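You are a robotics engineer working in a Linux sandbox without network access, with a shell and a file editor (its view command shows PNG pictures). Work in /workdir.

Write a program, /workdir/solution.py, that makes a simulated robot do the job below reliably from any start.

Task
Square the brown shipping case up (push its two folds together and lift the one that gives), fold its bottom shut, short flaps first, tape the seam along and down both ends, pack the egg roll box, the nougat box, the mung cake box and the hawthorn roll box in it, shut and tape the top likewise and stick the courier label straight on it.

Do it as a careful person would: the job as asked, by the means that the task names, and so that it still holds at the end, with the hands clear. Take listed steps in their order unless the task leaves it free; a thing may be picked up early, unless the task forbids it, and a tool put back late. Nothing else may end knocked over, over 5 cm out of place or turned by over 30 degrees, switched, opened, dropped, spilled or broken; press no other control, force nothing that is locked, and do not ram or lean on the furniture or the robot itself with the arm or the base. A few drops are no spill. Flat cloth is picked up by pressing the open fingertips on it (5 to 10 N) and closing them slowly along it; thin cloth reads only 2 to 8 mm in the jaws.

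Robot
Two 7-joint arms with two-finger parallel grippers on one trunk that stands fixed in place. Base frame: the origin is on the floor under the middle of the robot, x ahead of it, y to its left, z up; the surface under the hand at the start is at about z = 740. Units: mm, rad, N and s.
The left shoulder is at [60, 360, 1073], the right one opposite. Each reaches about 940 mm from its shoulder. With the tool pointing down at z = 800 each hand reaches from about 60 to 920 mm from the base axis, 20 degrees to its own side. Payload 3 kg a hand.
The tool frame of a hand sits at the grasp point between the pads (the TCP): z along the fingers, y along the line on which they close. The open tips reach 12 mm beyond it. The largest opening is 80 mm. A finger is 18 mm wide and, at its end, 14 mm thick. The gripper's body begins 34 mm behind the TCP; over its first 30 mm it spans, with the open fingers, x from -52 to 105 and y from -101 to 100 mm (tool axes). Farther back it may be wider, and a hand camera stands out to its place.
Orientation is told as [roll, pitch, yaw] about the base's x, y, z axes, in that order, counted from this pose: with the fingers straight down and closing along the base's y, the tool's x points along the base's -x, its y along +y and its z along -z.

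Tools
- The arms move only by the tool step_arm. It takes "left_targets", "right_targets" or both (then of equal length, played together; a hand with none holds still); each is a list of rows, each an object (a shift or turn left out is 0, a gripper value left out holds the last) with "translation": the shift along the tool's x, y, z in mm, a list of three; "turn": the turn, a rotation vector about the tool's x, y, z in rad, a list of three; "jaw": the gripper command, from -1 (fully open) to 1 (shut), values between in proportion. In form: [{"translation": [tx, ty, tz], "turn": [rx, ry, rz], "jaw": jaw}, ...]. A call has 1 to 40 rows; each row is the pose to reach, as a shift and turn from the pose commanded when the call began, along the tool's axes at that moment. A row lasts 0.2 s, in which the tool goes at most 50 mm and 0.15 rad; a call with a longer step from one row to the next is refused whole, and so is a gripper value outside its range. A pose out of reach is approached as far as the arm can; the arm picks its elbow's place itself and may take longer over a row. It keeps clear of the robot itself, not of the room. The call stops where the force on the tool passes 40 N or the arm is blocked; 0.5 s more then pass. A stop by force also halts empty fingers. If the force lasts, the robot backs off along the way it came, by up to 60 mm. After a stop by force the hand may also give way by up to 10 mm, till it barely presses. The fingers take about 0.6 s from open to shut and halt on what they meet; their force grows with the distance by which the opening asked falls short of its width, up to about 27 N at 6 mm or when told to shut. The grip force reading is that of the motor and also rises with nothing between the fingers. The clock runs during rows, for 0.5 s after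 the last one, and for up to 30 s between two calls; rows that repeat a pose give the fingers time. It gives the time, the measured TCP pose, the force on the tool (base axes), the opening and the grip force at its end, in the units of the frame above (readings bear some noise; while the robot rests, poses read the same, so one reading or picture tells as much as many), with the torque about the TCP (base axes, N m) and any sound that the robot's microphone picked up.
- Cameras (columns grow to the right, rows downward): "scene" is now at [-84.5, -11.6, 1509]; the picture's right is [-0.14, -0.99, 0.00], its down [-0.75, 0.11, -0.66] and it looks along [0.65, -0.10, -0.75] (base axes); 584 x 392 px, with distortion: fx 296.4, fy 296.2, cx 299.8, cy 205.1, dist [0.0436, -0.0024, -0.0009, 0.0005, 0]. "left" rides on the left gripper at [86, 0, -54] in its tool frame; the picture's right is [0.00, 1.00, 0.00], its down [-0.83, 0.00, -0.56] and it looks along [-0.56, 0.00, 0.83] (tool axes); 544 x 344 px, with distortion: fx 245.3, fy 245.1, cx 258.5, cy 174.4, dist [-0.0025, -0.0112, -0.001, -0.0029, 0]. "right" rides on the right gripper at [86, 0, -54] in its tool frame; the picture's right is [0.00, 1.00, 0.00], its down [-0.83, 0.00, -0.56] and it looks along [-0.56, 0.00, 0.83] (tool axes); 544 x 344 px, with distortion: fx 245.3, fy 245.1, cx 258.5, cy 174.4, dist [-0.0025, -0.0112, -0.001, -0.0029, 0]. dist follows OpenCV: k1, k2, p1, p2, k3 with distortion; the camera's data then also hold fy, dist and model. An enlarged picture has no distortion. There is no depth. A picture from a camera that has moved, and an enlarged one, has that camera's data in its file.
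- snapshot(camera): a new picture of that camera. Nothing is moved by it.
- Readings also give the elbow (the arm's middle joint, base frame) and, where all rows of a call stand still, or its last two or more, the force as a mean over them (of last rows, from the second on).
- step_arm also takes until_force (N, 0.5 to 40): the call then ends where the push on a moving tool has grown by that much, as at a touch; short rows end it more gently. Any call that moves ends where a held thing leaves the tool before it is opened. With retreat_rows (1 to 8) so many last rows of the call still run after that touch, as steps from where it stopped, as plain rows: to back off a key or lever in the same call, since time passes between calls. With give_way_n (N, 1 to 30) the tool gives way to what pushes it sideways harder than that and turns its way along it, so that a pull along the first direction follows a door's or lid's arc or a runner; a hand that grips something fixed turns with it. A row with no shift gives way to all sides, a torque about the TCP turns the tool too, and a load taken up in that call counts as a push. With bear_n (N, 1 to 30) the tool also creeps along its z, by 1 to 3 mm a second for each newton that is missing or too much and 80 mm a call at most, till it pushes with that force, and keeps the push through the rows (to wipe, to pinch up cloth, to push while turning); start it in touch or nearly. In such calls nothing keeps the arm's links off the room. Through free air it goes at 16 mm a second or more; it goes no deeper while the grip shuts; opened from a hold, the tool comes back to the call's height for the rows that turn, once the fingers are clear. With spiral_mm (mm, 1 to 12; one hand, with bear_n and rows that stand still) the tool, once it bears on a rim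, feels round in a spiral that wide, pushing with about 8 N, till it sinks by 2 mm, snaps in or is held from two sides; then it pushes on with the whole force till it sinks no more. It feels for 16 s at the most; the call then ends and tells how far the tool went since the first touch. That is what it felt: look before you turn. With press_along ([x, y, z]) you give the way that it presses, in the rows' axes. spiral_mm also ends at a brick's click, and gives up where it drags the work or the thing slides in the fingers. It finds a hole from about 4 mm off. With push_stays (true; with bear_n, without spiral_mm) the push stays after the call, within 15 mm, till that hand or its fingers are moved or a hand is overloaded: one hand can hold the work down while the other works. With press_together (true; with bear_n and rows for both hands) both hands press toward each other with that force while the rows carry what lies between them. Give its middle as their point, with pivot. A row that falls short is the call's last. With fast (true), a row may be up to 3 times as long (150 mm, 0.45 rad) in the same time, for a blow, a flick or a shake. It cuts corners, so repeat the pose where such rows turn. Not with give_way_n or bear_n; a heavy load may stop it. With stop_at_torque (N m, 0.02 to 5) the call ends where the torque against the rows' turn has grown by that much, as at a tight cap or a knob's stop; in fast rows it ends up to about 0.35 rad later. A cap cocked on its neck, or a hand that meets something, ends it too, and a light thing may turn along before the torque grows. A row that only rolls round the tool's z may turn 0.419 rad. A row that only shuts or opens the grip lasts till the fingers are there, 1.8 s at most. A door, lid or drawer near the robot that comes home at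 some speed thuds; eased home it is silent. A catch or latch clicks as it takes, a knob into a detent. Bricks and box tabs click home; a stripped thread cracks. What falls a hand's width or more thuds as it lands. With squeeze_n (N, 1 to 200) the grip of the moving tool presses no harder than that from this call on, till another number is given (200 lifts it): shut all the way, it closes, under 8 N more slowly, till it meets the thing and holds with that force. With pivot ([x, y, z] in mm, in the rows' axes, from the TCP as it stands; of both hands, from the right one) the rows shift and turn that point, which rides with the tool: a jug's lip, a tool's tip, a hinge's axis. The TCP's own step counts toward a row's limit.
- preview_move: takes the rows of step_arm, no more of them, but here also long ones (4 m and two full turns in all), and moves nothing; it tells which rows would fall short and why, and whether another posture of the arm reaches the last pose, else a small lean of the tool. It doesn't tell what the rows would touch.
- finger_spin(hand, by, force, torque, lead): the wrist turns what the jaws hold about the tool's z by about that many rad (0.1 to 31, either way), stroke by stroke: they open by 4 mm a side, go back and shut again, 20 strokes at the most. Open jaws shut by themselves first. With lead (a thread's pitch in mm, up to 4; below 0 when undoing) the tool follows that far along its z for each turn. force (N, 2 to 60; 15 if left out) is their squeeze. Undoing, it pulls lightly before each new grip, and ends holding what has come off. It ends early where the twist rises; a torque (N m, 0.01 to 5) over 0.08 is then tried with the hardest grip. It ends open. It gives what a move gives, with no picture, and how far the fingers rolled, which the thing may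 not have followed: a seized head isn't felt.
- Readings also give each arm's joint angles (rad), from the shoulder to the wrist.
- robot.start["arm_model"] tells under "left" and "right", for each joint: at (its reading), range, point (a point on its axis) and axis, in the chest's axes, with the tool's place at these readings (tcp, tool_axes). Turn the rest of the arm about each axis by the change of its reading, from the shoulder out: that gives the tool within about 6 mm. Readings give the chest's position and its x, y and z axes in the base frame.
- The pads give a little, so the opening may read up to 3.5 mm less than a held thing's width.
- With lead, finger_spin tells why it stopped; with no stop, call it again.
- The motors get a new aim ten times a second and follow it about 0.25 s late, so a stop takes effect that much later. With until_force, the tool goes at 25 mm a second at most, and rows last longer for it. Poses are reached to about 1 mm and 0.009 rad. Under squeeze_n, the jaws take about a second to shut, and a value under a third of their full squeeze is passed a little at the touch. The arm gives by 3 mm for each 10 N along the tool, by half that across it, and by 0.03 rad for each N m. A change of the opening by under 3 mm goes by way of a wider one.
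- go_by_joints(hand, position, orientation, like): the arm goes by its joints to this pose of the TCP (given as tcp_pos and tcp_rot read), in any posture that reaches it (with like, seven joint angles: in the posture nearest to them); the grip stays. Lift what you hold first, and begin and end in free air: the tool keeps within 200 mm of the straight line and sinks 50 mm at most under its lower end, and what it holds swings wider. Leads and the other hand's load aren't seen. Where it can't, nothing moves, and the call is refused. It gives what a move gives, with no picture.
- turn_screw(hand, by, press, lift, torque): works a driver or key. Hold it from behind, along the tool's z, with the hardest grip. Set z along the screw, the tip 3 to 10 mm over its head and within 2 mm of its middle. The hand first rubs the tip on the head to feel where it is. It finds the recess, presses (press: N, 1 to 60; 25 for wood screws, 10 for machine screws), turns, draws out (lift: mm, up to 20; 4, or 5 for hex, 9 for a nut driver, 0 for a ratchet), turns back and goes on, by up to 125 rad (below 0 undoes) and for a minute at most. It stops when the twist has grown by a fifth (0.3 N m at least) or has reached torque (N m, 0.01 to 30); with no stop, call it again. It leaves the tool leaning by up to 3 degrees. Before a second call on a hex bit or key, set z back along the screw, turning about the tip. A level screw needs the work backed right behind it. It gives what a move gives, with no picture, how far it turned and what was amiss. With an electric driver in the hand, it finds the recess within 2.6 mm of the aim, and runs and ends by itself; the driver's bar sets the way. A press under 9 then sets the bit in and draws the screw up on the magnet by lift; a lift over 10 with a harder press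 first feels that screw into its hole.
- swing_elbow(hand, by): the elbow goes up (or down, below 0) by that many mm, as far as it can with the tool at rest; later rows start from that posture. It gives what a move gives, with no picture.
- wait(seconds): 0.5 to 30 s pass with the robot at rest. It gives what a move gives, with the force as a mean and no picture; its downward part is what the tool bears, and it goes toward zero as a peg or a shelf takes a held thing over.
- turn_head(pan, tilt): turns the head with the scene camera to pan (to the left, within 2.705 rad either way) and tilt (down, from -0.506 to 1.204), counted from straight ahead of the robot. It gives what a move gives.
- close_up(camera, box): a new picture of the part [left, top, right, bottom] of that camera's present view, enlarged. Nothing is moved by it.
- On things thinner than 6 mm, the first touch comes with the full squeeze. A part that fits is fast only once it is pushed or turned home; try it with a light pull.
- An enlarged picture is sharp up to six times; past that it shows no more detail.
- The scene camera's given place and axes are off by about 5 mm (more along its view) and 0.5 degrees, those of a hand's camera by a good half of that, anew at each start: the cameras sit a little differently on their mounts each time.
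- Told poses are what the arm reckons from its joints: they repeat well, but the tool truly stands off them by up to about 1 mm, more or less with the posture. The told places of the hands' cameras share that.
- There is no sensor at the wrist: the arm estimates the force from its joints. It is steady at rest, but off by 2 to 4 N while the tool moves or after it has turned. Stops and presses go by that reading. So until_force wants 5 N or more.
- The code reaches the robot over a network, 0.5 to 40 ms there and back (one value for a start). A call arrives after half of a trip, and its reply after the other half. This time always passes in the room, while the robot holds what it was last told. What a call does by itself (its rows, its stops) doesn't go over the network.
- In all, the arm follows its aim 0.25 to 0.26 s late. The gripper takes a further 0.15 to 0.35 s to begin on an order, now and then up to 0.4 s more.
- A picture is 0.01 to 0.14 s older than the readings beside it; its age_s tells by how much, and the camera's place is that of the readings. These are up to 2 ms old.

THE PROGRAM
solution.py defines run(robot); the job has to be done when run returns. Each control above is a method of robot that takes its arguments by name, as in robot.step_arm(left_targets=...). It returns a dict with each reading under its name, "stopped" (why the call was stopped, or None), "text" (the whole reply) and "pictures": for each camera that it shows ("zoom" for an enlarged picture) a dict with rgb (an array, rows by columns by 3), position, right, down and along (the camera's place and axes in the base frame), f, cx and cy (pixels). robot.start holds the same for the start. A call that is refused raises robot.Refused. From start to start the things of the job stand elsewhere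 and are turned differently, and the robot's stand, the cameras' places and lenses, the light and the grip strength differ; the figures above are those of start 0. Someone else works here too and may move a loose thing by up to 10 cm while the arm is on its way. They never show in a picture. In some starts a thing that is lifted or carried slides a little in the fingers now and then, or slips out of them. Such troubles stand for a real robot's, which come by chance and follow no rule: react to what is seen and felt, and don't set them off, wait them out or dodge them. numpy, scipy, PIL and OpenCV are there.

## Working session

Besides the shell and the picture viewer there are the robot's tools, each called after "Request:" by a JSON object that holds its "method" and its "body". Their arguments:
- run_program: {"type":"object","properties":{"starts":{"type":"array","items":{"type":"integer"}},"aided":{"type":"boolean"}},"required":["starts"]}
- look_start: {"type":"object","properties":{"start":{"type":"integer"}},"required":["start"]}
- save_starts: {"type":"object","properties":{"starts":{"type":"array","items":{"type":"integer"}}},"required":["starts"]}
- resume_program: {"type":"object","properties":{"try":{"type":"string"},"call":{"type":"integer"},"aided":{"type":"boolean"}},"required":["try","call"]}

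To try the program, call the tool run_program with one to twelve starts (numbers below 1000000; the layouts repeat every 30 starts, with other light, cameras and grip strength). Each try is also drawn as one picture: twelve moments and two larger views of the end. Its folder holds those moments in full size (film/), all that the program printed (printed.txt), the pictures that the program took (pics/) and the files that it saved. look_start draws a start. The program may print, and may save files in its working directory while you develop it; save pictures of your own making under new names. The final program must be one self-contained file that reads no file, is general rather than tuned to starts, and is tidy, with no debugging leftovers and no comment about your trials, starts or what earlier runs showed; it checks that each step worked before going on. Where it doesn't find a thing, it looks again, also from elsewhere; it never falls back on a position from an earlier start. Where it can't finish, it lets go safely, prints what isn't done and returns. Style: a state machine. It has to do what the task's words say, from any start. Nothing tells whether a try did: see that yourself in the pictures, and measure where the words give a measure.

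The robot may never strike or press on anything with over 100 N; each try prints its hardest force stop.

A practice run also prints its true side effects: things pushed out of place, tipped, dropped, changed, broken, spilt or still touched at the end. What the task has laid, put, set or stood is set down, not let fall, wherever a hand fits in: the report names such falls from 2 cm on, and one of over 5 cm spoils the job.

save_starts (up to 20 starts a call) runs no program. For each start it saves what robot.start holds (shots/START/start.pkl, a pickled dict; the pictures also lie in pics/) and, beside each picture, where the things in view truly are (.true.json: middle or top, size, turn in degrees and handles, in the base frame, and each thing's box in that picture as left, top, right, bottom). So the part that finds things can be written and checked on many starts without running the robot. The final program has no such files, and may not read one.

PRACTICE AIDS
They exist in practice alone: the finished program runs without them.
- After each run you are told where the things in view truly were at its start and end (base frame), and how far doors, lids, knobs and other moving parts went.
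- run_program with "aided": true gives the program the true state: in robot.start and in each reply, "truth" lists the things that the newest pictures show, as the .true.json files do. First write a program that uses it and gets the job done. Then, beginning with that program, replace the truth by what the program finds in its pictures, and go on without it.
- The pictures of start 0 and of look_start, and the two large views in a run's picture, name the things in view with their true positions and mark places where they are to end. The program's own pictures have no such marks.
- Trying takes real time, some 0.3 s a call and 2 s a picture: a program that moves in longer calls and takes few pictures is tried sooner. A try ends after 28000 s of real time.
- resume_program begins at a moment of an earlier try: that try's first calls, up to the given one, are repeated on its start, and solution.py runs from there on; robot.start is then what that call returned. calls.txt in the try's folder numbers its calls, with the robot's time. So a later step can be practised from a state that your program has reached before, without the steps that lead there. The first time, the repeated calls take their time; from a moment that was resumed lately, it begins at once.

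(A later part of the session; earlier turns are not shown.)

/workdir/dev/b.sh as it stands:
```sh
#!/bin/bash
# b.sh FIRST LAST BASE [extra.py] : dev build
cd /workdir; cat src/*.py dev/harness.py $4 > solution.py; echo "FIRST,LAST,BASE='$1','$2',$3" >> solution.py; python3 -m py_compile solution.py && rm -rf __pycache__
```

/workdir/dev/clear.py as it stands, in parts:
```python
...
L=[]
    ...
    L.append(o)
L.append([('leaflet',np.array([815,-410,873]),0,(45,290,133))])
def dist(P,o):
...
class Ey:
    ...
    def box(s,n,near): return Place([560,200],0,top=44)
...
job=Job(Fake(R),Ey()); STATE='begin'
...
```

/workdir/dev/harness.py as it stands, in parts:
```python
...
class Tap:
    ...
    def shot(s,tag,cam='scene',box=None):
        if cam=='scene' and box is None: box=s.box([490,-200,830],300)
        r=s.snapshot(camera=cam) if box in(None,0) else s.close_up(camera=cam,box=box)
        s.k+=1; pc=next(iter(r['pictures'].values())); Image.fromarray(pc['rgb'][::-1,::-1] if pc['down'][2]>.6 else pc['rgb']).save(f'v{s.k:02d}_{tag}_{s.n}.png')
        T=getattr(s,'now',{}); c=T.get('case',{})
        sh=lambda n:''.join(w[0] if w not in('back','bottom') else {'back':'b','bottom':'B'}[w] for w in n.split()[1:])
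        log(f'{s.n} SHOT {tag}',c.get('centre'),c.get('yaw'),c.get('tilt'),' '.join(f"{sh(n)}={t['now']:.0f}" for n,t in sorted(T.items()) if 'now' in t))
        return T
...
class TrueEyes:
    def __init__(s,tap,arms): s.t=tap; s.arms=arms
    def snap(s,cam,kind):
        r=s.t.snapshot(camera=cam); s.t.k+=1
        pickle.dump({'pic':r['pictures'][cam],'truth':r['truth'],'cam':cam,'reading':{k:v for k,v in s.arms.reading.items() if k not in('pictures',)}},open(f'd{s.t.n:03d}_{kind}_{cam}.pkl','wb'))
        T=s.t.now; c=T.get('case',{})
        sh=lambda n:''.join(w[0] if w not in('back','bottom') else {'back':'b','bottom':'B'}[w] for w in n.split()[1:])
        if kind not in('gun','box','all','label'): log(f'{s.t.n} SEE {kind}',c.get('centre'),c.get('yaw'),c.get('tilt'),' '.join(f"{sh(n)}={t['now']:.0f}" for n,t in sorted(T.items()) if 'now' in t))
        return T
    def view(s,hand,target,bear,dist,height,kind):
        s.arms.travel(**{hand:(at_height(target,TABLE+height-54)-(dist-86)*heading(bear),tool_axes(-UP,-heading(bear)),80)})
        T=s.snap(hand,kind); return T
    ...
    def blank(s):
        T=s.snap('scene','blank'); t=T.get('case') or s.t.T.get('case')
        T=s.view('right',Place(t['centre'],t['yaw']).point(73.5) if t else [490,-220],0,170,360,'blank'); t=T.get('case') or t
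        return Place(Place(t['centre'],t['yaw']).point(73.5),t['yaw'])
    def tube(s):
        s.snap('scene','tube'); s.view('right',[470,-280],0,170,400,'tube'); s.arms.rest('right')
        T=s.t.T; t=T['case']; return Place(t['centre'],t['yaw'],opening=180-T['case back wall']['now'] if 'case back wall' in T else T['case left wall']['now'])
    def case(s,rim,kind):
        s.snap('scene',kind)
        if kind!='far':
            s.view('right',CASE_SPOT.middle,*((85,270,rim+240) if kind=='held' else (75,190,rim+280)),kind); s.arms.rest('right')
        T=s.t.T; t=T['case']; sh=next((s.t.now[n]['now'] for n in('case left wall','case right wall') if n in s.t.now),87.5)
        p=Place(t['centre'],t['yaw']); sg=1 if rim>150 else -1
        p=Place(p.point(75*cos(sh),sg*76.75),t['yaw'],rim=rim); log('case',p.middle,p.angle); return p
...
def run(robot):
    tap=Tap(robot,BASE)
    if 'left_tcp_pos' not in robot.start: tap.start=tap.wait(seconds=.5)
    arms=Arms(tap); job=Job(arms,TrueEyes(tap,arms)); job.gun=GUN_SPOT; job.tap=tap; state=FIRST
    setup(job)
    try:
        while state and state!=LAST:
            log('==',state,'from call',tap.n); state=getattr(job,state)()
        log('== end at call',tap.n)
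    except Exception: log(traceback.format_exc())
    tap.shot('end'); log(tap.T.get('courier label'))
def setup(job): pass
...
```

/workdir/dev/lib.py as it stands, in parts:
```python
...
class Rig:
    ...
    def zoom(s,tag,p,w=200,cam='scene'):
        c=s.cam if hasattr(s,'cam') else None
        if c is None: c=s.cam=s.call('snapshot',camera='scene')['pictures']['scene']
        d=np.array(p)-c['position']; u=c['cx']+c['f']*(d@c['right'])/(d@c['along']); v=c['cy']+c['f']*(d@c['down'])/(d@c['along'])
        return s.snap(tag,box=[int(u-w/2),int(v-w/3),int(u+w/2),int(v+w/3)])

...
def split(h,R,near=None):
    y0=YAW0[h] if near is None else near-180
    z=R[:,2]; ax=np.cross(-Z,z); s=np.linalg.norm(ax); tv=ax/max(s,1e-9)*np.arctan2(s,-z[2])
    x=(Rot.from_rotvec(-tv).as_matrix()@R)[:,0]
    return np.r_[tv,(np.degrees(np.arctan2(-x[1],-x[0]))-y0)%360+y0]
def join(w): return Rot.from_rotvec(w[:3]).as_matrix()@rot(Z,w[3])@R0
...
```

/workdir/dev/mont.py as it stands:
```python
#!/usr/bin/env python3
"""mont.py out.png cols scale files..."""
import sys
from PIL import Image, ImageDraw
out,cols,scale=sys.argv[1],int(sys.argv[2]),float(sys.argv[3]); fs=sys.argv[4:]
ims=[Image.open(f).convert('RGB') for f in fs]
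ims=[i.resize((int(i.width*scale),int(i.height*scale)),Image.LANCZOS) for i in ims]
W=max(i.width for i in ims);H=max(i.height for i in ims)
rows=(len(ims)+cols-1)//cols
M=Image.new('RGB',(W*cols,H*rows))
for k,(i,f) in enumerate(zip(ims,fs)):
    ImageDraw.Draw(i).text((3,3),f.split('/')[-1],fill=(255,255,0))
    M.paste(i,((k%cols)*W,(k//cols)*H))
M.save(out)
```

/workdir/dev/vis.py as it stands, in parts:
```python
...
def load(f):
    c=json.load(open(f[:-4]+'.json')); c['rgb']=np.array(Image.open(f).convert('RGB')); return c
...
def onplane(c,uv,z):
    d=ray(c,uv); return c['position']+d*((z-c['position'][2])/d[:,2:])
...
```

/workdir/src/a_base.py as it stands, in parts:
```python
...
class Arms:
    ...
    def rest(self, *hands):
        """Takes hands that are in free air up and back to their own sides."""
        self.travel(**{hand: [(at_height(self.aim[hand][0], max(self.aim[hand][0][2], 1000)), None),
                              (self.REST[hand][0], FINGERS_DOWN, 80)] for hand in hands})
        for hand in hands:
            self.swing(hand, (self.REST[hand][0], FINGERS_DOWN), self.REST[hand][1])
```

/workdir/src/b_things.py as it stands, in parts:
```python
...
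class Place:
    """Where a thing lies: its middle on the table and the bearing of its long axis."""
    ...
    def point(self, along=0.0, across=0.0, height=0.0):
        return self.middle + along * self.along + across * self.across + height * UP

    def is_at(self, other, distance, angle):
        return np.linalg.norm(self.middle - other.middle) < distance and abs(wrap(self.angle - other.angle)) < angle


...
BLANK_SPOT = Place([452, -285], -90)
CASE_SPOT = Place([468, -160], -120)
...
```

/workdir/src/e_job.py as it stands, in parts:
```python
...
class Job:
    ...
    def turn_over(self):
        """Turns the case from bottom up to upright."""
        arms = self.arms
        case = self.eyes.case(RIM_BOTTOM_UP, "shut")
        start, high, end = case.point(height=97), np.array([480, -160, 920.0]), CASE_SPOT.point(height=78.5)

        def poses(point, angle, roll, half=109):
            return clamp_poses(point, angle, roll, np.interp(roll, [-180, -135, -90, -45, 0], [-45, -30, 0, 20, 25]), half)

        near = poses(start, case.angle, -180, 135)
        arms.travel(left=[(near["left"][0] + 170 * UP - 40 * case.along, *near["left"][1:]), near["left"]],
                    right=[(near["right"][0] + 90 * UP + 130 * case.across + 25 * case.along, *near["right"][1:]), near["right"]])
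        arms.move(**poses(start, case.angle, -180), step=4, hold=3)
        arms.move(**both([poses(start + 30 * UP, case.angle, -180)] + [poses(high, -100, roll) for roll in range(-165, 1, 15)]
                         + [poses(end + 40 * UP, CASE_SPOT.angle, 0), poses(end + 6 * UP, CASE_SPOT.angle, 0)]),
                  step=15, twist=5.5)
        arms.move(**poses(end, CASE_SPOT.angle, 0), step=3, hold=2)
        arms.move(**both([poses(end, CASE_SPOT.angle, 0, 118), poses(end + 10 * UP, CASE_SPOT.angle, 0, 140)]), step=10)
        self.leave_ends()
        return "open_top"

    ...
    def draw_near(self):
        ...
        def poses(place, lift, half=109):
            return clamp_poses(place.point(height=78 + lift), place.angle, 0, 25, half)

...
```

```bash
cd /workdir && cat dev/vis.py; python3 - <<'E'
import json,glob
for s in (4,15,19,0):
    T={}
    for f in glob.glob(f'shots/{s}/pics/*.true.json'):
        for t in json.load(open(f))['things']: T[t['name']]=t
    print(s)
    for n,t in T.items():
        if 'leaflet' in n or 'feeder' in n or 'label' in n or s==4: print('  ',t)
E
```

```text
import numpy as np,cv2,json
from PIL import Image
np.set_printoptions(precision=1,suppress=True,linewidth=200)
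def load(f):
    c=json.load(open(f[:-4]+'.json')); c['rgb']=np.array(Image.open(f).convert('RGB')); return c
def project(c,P):
    d=np.asarray(P,float)-c['position']; w=d@np.array(c['along']); x=d@np.array(c['right'])/w; y=d@np.array(c['down'])/w
    k1,k2,p1,p2,k3=c.get('dist') or [0]*5; r=x*x+y*y; s=1+r*(k1+r*(k2+r*k3))
    return np.stack([c['cx']+c['f']*(x*s+2*p1*x*y+p2*(r+2*x*x)),c['cy']+c.get('fy',c['f'])*(y*s+p1*(r+2*y*y)+2*p2*x*y)],-1)
def ray(c,uv):
    K=np.array([[c['f'],0,c['cx']],[0,c.get('fy',c['f']),c['cy']],[0,0,1]])
    n=cv2.undistortPoints(np.asarray(uv,float).reshape(-1,1,2),K,np.array(c.get('dist') or [0.]*5))[:,0]
    return n[:,:1]*np.array(c['right'])+n[:,1:]*np.array(c['down'])+c['along']
def onplane(c,uv,z):
    d=ray(c,uv); return c['position']+d*((z-c['position'][2])/d[:,2:])
def ortho(c,O,U,V,ur,vr,s=2):
    """picture of the plane O+u U+v V; columns u, rows v"""
    u,v=np.meshgrid(np.arange(ur[0],ur[1],1/s),np.arange(vr[0],vr[1],1/s)); m=project(c,np.array(O)+u[...,None]*np.array(U)+v[...,None]*np.array(V)).astype('f4')
    return cv2.remap(c['rgb'],m[...,0],m[...,1],cv2.INTER_LINEAR)
def grid(im,ur,vr,s,step=20):
    im=im.copy()
    for u in range(int(np.ceil(ur[0]/step))*step,ur[1],step):
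        x=int((u-ur[0])*s); im[::4,x]=(0,255,255); cv2.putText(im,str(u),(x+2,10),0,.35,(255,255,0))
    for v in range(int(np.ceil(vr[0]/step))*step,vr[1],step):
        y=int((v-vr[0])*s); im[y,::4]=(0,255,255); cv2.putText(im,str(v),(0,y-2),0,.35,(255,255,0))
    return im
4
   {'name': 'brown shipping case', 'centre': [447.0, -212.0, 742.0], 'size': [220.0, 101.0, 4.0], 'yaw': -90.0, 'tilt': 0, 'foot_top_z': [740.0, 743.0], 'box': [58, -20, 64, -11]}
   {'name': 'egg roll box', 'centre': [327.0, 180.0, 767.0], 'size': [92.0, 48.0, 38.0], 'yaw': 8.0, 'tilt': 0, 'foot_top_z': [748.0, 786.0]}
   {'name': 'brown shipping case inside', 'top': [402.0, -212.0, 818.0], 'size': [208.0, 138.0], 'yaw': -90.0}
   {'name': 'nougat box', 'centre': [335.0, 97.0, 763.0], 'size': [92.0, 48.0, 30.0], 'yaw': 3.0, 'tilt': 0, 'foot_top_z': [748.0, 778.0]}
   {'name': 'mung cake box', 'centre': [445.0, 191.0, 765.0], 'size': [92.0, 48.0, 34.0], 'yaw': 2.0, 'tilt': 0, 'foot_top_z': [748.0, 782.0]}
   {'name': 'hawthorn roll box', 'centre': [452.0, 107.0, 766.0], 'size': [92.0, 48.0, 36.0], 'yaw': 7.0, 'tilt': 0, 'foot_top_z': [748.0, 784.0], 'box': [214, -22, 259, -11]}
   {'name': 'courier label', 'centre': [635.0, -163.0, 815.0], 'size': [60.0, 90.0, 0.0], 'yaw': -96.0, 'tilt': 0, 'foot_top_z': [814.0, 816.0], 'box': [-17, 77, 60, 150]}
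   {'name': 'brown shipping case back wall', 'centre': [446.0, -362.0, 751.0], 'moves': 'turns', 'axis': [-1.0, 0.0, 0.0], 'pivot': [446.0, -472.0, 749.0], 'now': 178.0, 'shut_open': [90.0, 0.0]}
   {'name': 'brown shipping case back bottom flap', 'centre': [357.0, -362.0, 751.0], 'handles': [[327.0, -397.0, 751.0]], 'moves': 'turns', 'axis': [0.0, -1.0, 0.0], 'pivot': [396.0, -362.0, 751.0], 'now': 0.0, 'shut_open': [90.0, 0.0]}
   {'name': 'brown shipping case back top flap', 'centre': [535.0, -362.0, 751.0], 'handles': [[565.0, -363.0, 751.0]], 'moves': 'turns', 'axis': [0.0, 1.0, 0.0], 'pivot': [497.0, -362.0, 751.0], 'now': 0.0, 'shut_open': [90.0, 0.0], 'box': [-42, 26, -23, 59]}
   {'name': 'brown shipping case left wall', 'centre': [447.0, -177.0, 748.0], 'moves': 'turns', 'axis': [-1.0, 0.0, 0.0], 'pivot': [447.0, -252.0, 749.0], 'now': 2.0, 'shut_open': [90.0, 0.0], 'box': [-37, -20, 60, -8]}
   {'name': 'brown shipping case front bottom flap', 'centre': [358.0, -212.0, 742.0], 'handles': [[328.0, -176.0, 742.0]], 'moves': 'turns', 'axis': [0.0, 1.0, 0.0], 'pivot': [396.0, -212.0, 742.0], 'now': 0.0, 'shut_open': [90.0, 0.0]}
   {'name': 'brown shipping case front top flap', 'centre': [535.0, -213.0, 742.0], 'handles': [[565.0, -213.0, 742.0]], 'moves': 'turns', 'axis': [0.0, -1.0, 0.0], 'pivot': [497.0, -212.0, 742.0], 'now': 0.0, 'shut_open': [90.0, 0.0], 'box': [-42, -12, 84, 59]}
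   {'name': 'brown shipping case left bottom flap', 'centre': [362.0, -177.0, 748.0], 'handles': [[332.0, -201.0, 749.0]], 'moves': 'turns', 'axis': [0.0, -1.0, 0.03], 'pivot': [400.0, -177.0, 748.0], 'now': 0.0, 'shut_open': [90.0, 0.0]}
   {'name': 'brown shipping case left top flap', 'centre': [532.0, -177.0, 748.0], 'handles': [[561.0, -177.0, 748.0]], 'moves': 'turns', 'axis': [0.0, 1.0, -0.03], 'pivot': [493.0, -177.0, 748.0], 'now': 0.0, 'shut_open': [90.0, 0.0], 'box': [-42, -19, 82, 56]}
   {'name': 'red tape gun', 'centre': [429.0, -558.0, 769.0], 'size': [307.0, 125.0, 58.0], 'yaw': 3.0, 'tilt': 0, 'foot_top_z': [740.0, 798.0], 'handles': [[336.0, -580.0, 769.0]]}
15
   {'name': 'courier label', 'centre': [672.0, 4.0, 815.0], 'size': [60.0, 90.0, 0.0], 'yaw': -101.0, 'tilt': 0, 'foot_top_z': [814.0, 816.0], 'box': [60, 217, 106, 257]}
   {'name': 'shipping case leaflet', 'centre': [796.0, -310.0, 873.0], 'size': [420.0, 193.0, 265.0], 'yaw': -91.0, 'tilt': 0, 'foot_top_z': [740.0, 1005.0], 'box': [-44, 218, 97, 366]}
19
   {'name': 'courier label', 'centre': [670.0, 0.0, 815.0], 'size': [60.0, 90.0, 0.0], 'yaw': -93.0, 'tilt': 0, 'foot_top_z': [814.0, 816.0], 'box': [-15, 136, 59, 194]}
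   {'name': 'label feeder', 'centre': [708.0, -2.0, 777.0], 'size': [120.0, 118.0, 75.0], 'yaw': -93.0, 'tilt': 0, 'foot_top_z': [740.0, 815.0], 'box': [-20, 134, 112, 219]}
   {'name': 'shipping case leaflet', 'centre': [808.0, -313.0, 873.0], 'size': [420.0, 193.0, 265.0], 'yaw': -86.0, 'tilt': 0, 'foot_top_z': [740.0, 1005.0], 'box': [-45, 159, 62, 275]}
0
   {'name': 'courier label', 'centre': [695.0, -169.0, 815.0], 'size': [60.0, 90.0, 0.0], 'yaw': -65.0, 'tilt': 0, 'foot_top_z': [814.0, 816.0], 'box': [28, 179, 104, 233]}
```

```bash
cd /workdir && ls shots/15/pics; python3 dev/mont.py /tmp/a.png 2 1.3 shots/15/pics/000_scene.png shots/19/pics/000_scene.png shots/15/pics/000_right.png shots/19/pics/000_right.png; python3 - <<'E'
import json,glob
for s in range(20):
    T={}
    for f in glob.glob(f'shots/{s}/pics/*.true.json'):
        for t in json.load(open(f))['things']: T[t['name']]=t
    g=lambda n:(T[n]['centre'][:2],T[n]['yaw']) if n in T else None
    print(s,g('shipping case leaflet'),g('courier label'),g('red tape gun'),g('brown shipping case'))
E
```

```text
000_left.json
000_left.png
000_left.true.json
000_right.json
000_right.png
000_right.true.json
000_scene.json
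000_scene.png
000_scene.true.json
0 None ([695.0, -169.0], -65.0) None ([445.0, -214.0], -74.0)
1 None ([725.0, -110.0], -82.0) ([534.0, -469.0], -11.0) ([487.0, -141.0], -67.0)
2 None ([756.0, -147.0], -98.0) ([550.0, -521.0], 6.0) None
3 None ([698.0, -9.0], -80.0) None ([496.0, -64.0], -123.0)
4 None ([635.0, -163.0], -96.0) ([429.0, -558.0], 3.0) ([447.0, -212.0], -90.0)
5 None ([691.0, -154.0], -82.0) None ([491.0, -197.0], -79.0)
6 None ([686.0, -171.0], -77.0) None None
7 None ([689.0, -215.0], -82.0) ([508.0, -590.0], -1.0) ([496.0, -237.0], -54.0)
8 None ([763.0, -17.0], -62.0) ([552.0, -407.0], -26.0) ([519.0, -22.0], -129.0)
9 None ([824.0, -34.0], -109.0) ([605.0, -522.0], -1.0) ([579.0, -88.0], -106.0)
10 None ([678.0, -115.0], -95.0) None None
11 None ([719.0, -103.0], -95.0) ([503.0, -557.0], -13.0) None
12 ([867.0, -355.0], -95.0) ([763.0, -51.0], -93.0) None ([502.0, -144.0], -92.0)
13 ([803.0, -383.0], -90.0) ([713.0, -46.0], -95.0) None ([463.0, -182.0], -99.0)
14 ([791.0, -431.0], -86.0) ([673.0, -94.0], -91.0) None None
15 ([796.0, -310.0], -91.0) ([672.0, 4.0], -101.0) None ([456.0, -35.0], -85.0)
16 ([821.0, -460.0], -90.0) ([662.0, -160.0], -90.0) None ([475.0, -178.0], -97.0)
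17 ([871.0, -360.0], -90.0) ([712.0, -60.0], -90.0) None ([544.0, -30.0], -98.0)
18 None ([824.0, -168.0], -60.0) None ([609.0, -204.0], -84.0)
19 ([808.0, -313.0], -86.0) ([670.0, 0.0], -93.0) ([513.0, -404.0], -22.0) ([437.0, -72.0], -100.0)
```

View /tmp/a.png

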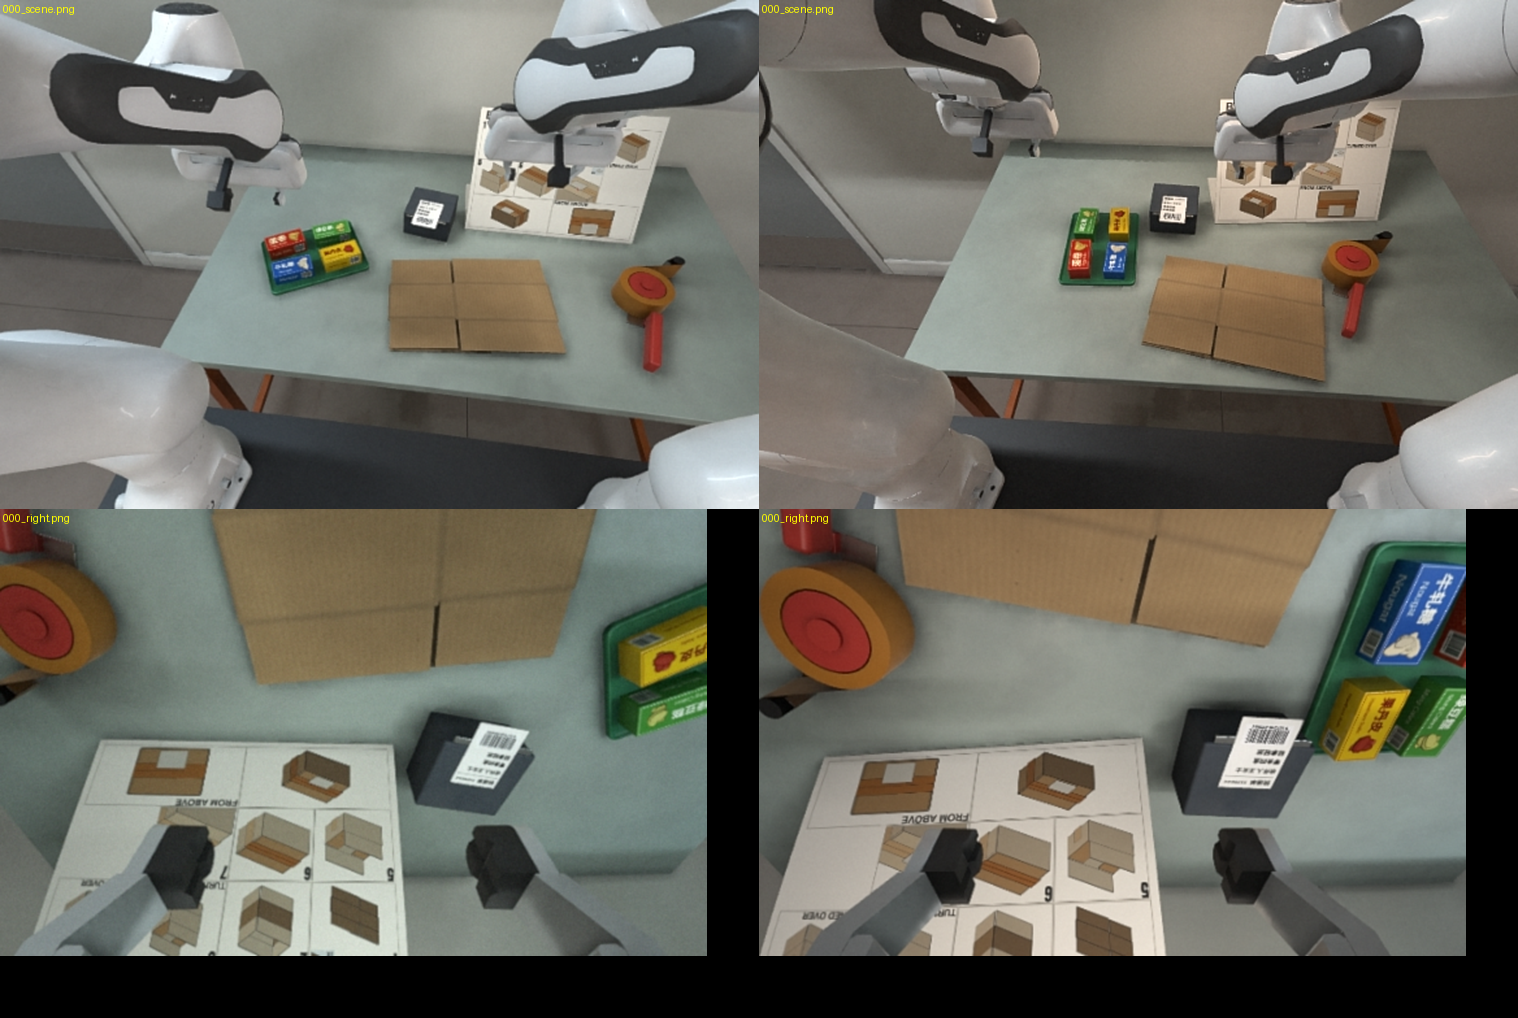

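```bash
cd /workdir && python3 - <<'E'
import sys; sys.path.insert(0,'dev')
from vis import *
c=load('shots/15/pics/000_scene.png')
print(onplane(c,np.array([[467,228],[633,242]])/1.3,740),onplane(c,np.array([[481,108],[669,117]])/1.3,1005))
E
python3 - <<'E'
import re
s=open('/workdir/dev/clear.py').read()
s=s.replace("L.append([('leaflet',np.array([815,-410,873]),0,(45,290,133))])","""for k in range(0,266,22):
    L.append([('leaflet',np.array([790-96+k*0.60+60,-410,740+k]),0,(60,310,11))])""")
open('/workdir/dev/clear.py','w').write(s)
E
python3 dev/clear.py
```

```text
[[ 725.7 -110.8  740. ]
 [ 719.  -535.9  740. ]] [[ 869.6 -106.4 1005. ]
 [ 864.2 -532.9 1005. ]]
('stand', 'left', 'feeder') 6 (19, array([620., -14., 918.]))
('stand', 'left', 'label') 5 (14, array([612., -29., 918.]))
('stand', 'case', 'feeder') 4 (4, array([ 468., -160.,  910.]))
('stand', 'case', 'label') 3 (4, array([ 468., -160.,  910.]))
('turn_over', 'left', 'box') 13 (14, array([564.,   8., 857.]))
('turn_over', 'left', 'feeder') 6 (19, array([564.,   8., 857.]))
('turn_over', 'left', 'label') 3 (14, array([560.,  -0., 857.]))
('turn_over', 'case', 'label') 15 (4, array([ 468., -160.,  868.]))
('pack', 'left', 'tray') 15 (16, array([575., 200., 850.]))
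('tape_top', 'right', 'leaflet') 13 (28, array([619., -36., 980.]))
('draw_near', 'left', 'feeder') 3 (19, array([573.,  22., 856.]))
('draw_near', 'left', 'label') 3 (14, array([562.,   3., 856.]))
('label', 'right', 'feeder') 8 (8, array([841.,  97., 884.]))
```

```bash
cd /workdir && python3 - <<'E'
s=open('src/e_job.py').read()
s=s.replace("case.point(height=97), np.array([480, -160, 920.0]), CASE_SPOT.point(height=78.5)","case.point(height=91), np.array([480, -160, 920.0]), CASE_SPOT.point(height=84.5)")
s=s.replace("place.point(height=78 + lift)","place.point(height=86 + lift)")
open('src/e_job.py','w').write(s)
s=open('dev/harness.py').read()
s=s.replace("""    def snap(s,cam,kind):
        r=s.t.snapshot(camera=cam); s.t.k+=1
        pickle.dump({'pic':r['pictures'][cam],""","""    def snap(s,cam,kind,box=None):
        r=s.t.snapshot(camera=cam) if box is None else s.t.close_up(camera=cam,box=box); s.t.k+=1
        if box is not None: cam='zoom'
        pickle.dump({'pic':r['pictures'][cam],""")
s=s.replace("""        T=s.t.now; c=T.get('case',{})
        sh=lambda n:''.join(w[0] if w not in('back','bottom') else {'back':'b','bottom':'B'}[w] for w in n.split()[1:])
        if kind not in""","""        T=s.t.now; c=T.get('case',{})
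        sh=lambda n:''.join(w[0] if w not in('back','bottom') else {'back':'b','bottom':'B'}[w] for w in n.split()[1:])
        if cam!='zoom' and kind not in""")
s=s.replace("""    def view(s,""","""    def zoom(s,kind,p=[468,-190,840],w=260): s.snap('scene',kind,s.t.box(p,w))
    def view(s,""")
s=s.replace("""t=T.get('case') or t
        return""","""t=T.get('case') or t
        p=Place(Place(t['centre'],t['yaw']).point(73.5),t['yaw'])
        if p.is_at(BLANK_SPOT,12,3):
            s.view('right',p.middle,90,170,360,'blank'); s.view('right',p.middle,170,170,360,'blank'); s.arms.rest('right'); s.zoom('blank',[452,-285,740])
        return""")
s=s.replace("s.snap('scene','tube');","s.snap('scene','tube'); s.zoom('tube',[452,-285,800]);")
s=s.replace("        s.snap('scene',kind)\n","        s.snap('scene',kind); s.zoom(kind)\n")
s=s.replace("    tap.shot('end');","    job.eyes.zoom('end'); tap.shot('end');")
open('dev/harness.py','w').write(s)
E
python3 dev/clear.py; dev/b.sh begin none 0
```

```text
('stand', 'left', 'feeder') 6 (19, array([620., -14., 918.]))
('stand', 'left', 'label') 5 (14, array([612., -29., 918.]))
('stand', 'case', 'feeder') 4 (4, array([ 468., -160.,  910.]))
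('stand', 'case', 'label') 3 (4, array([ 468., -160.,  910.]))
('turn_over', 'left', 'box') 12 (1, array([568.,  13., 888.]))
('turn_over', 'left', 'feeder') 11 (19, array([564.,   8., 863.]))
('turn_over', 'left', 'label') 9 (14, array([560.,  -0., 863.]))
('turn_over', 'case', 'label') 15 (4, array([ 468., -160.,  852.]))
('pack', 'left', 'tray') 15 (16, array([575., 200., 850.]))
('tape_top', 'right', 'leaflet') 13 (28, array([619., -36., 980.]))
('draw_near', 'left', 'feeder') 11 (19, array([573.,  22., 864.]))
('draw_near', 'left', 'label') 11 (14, array([562.,   3., 864.]))
('label', 'right', 'feeder') 8 (8, array([841.,  97., 884.]))
```

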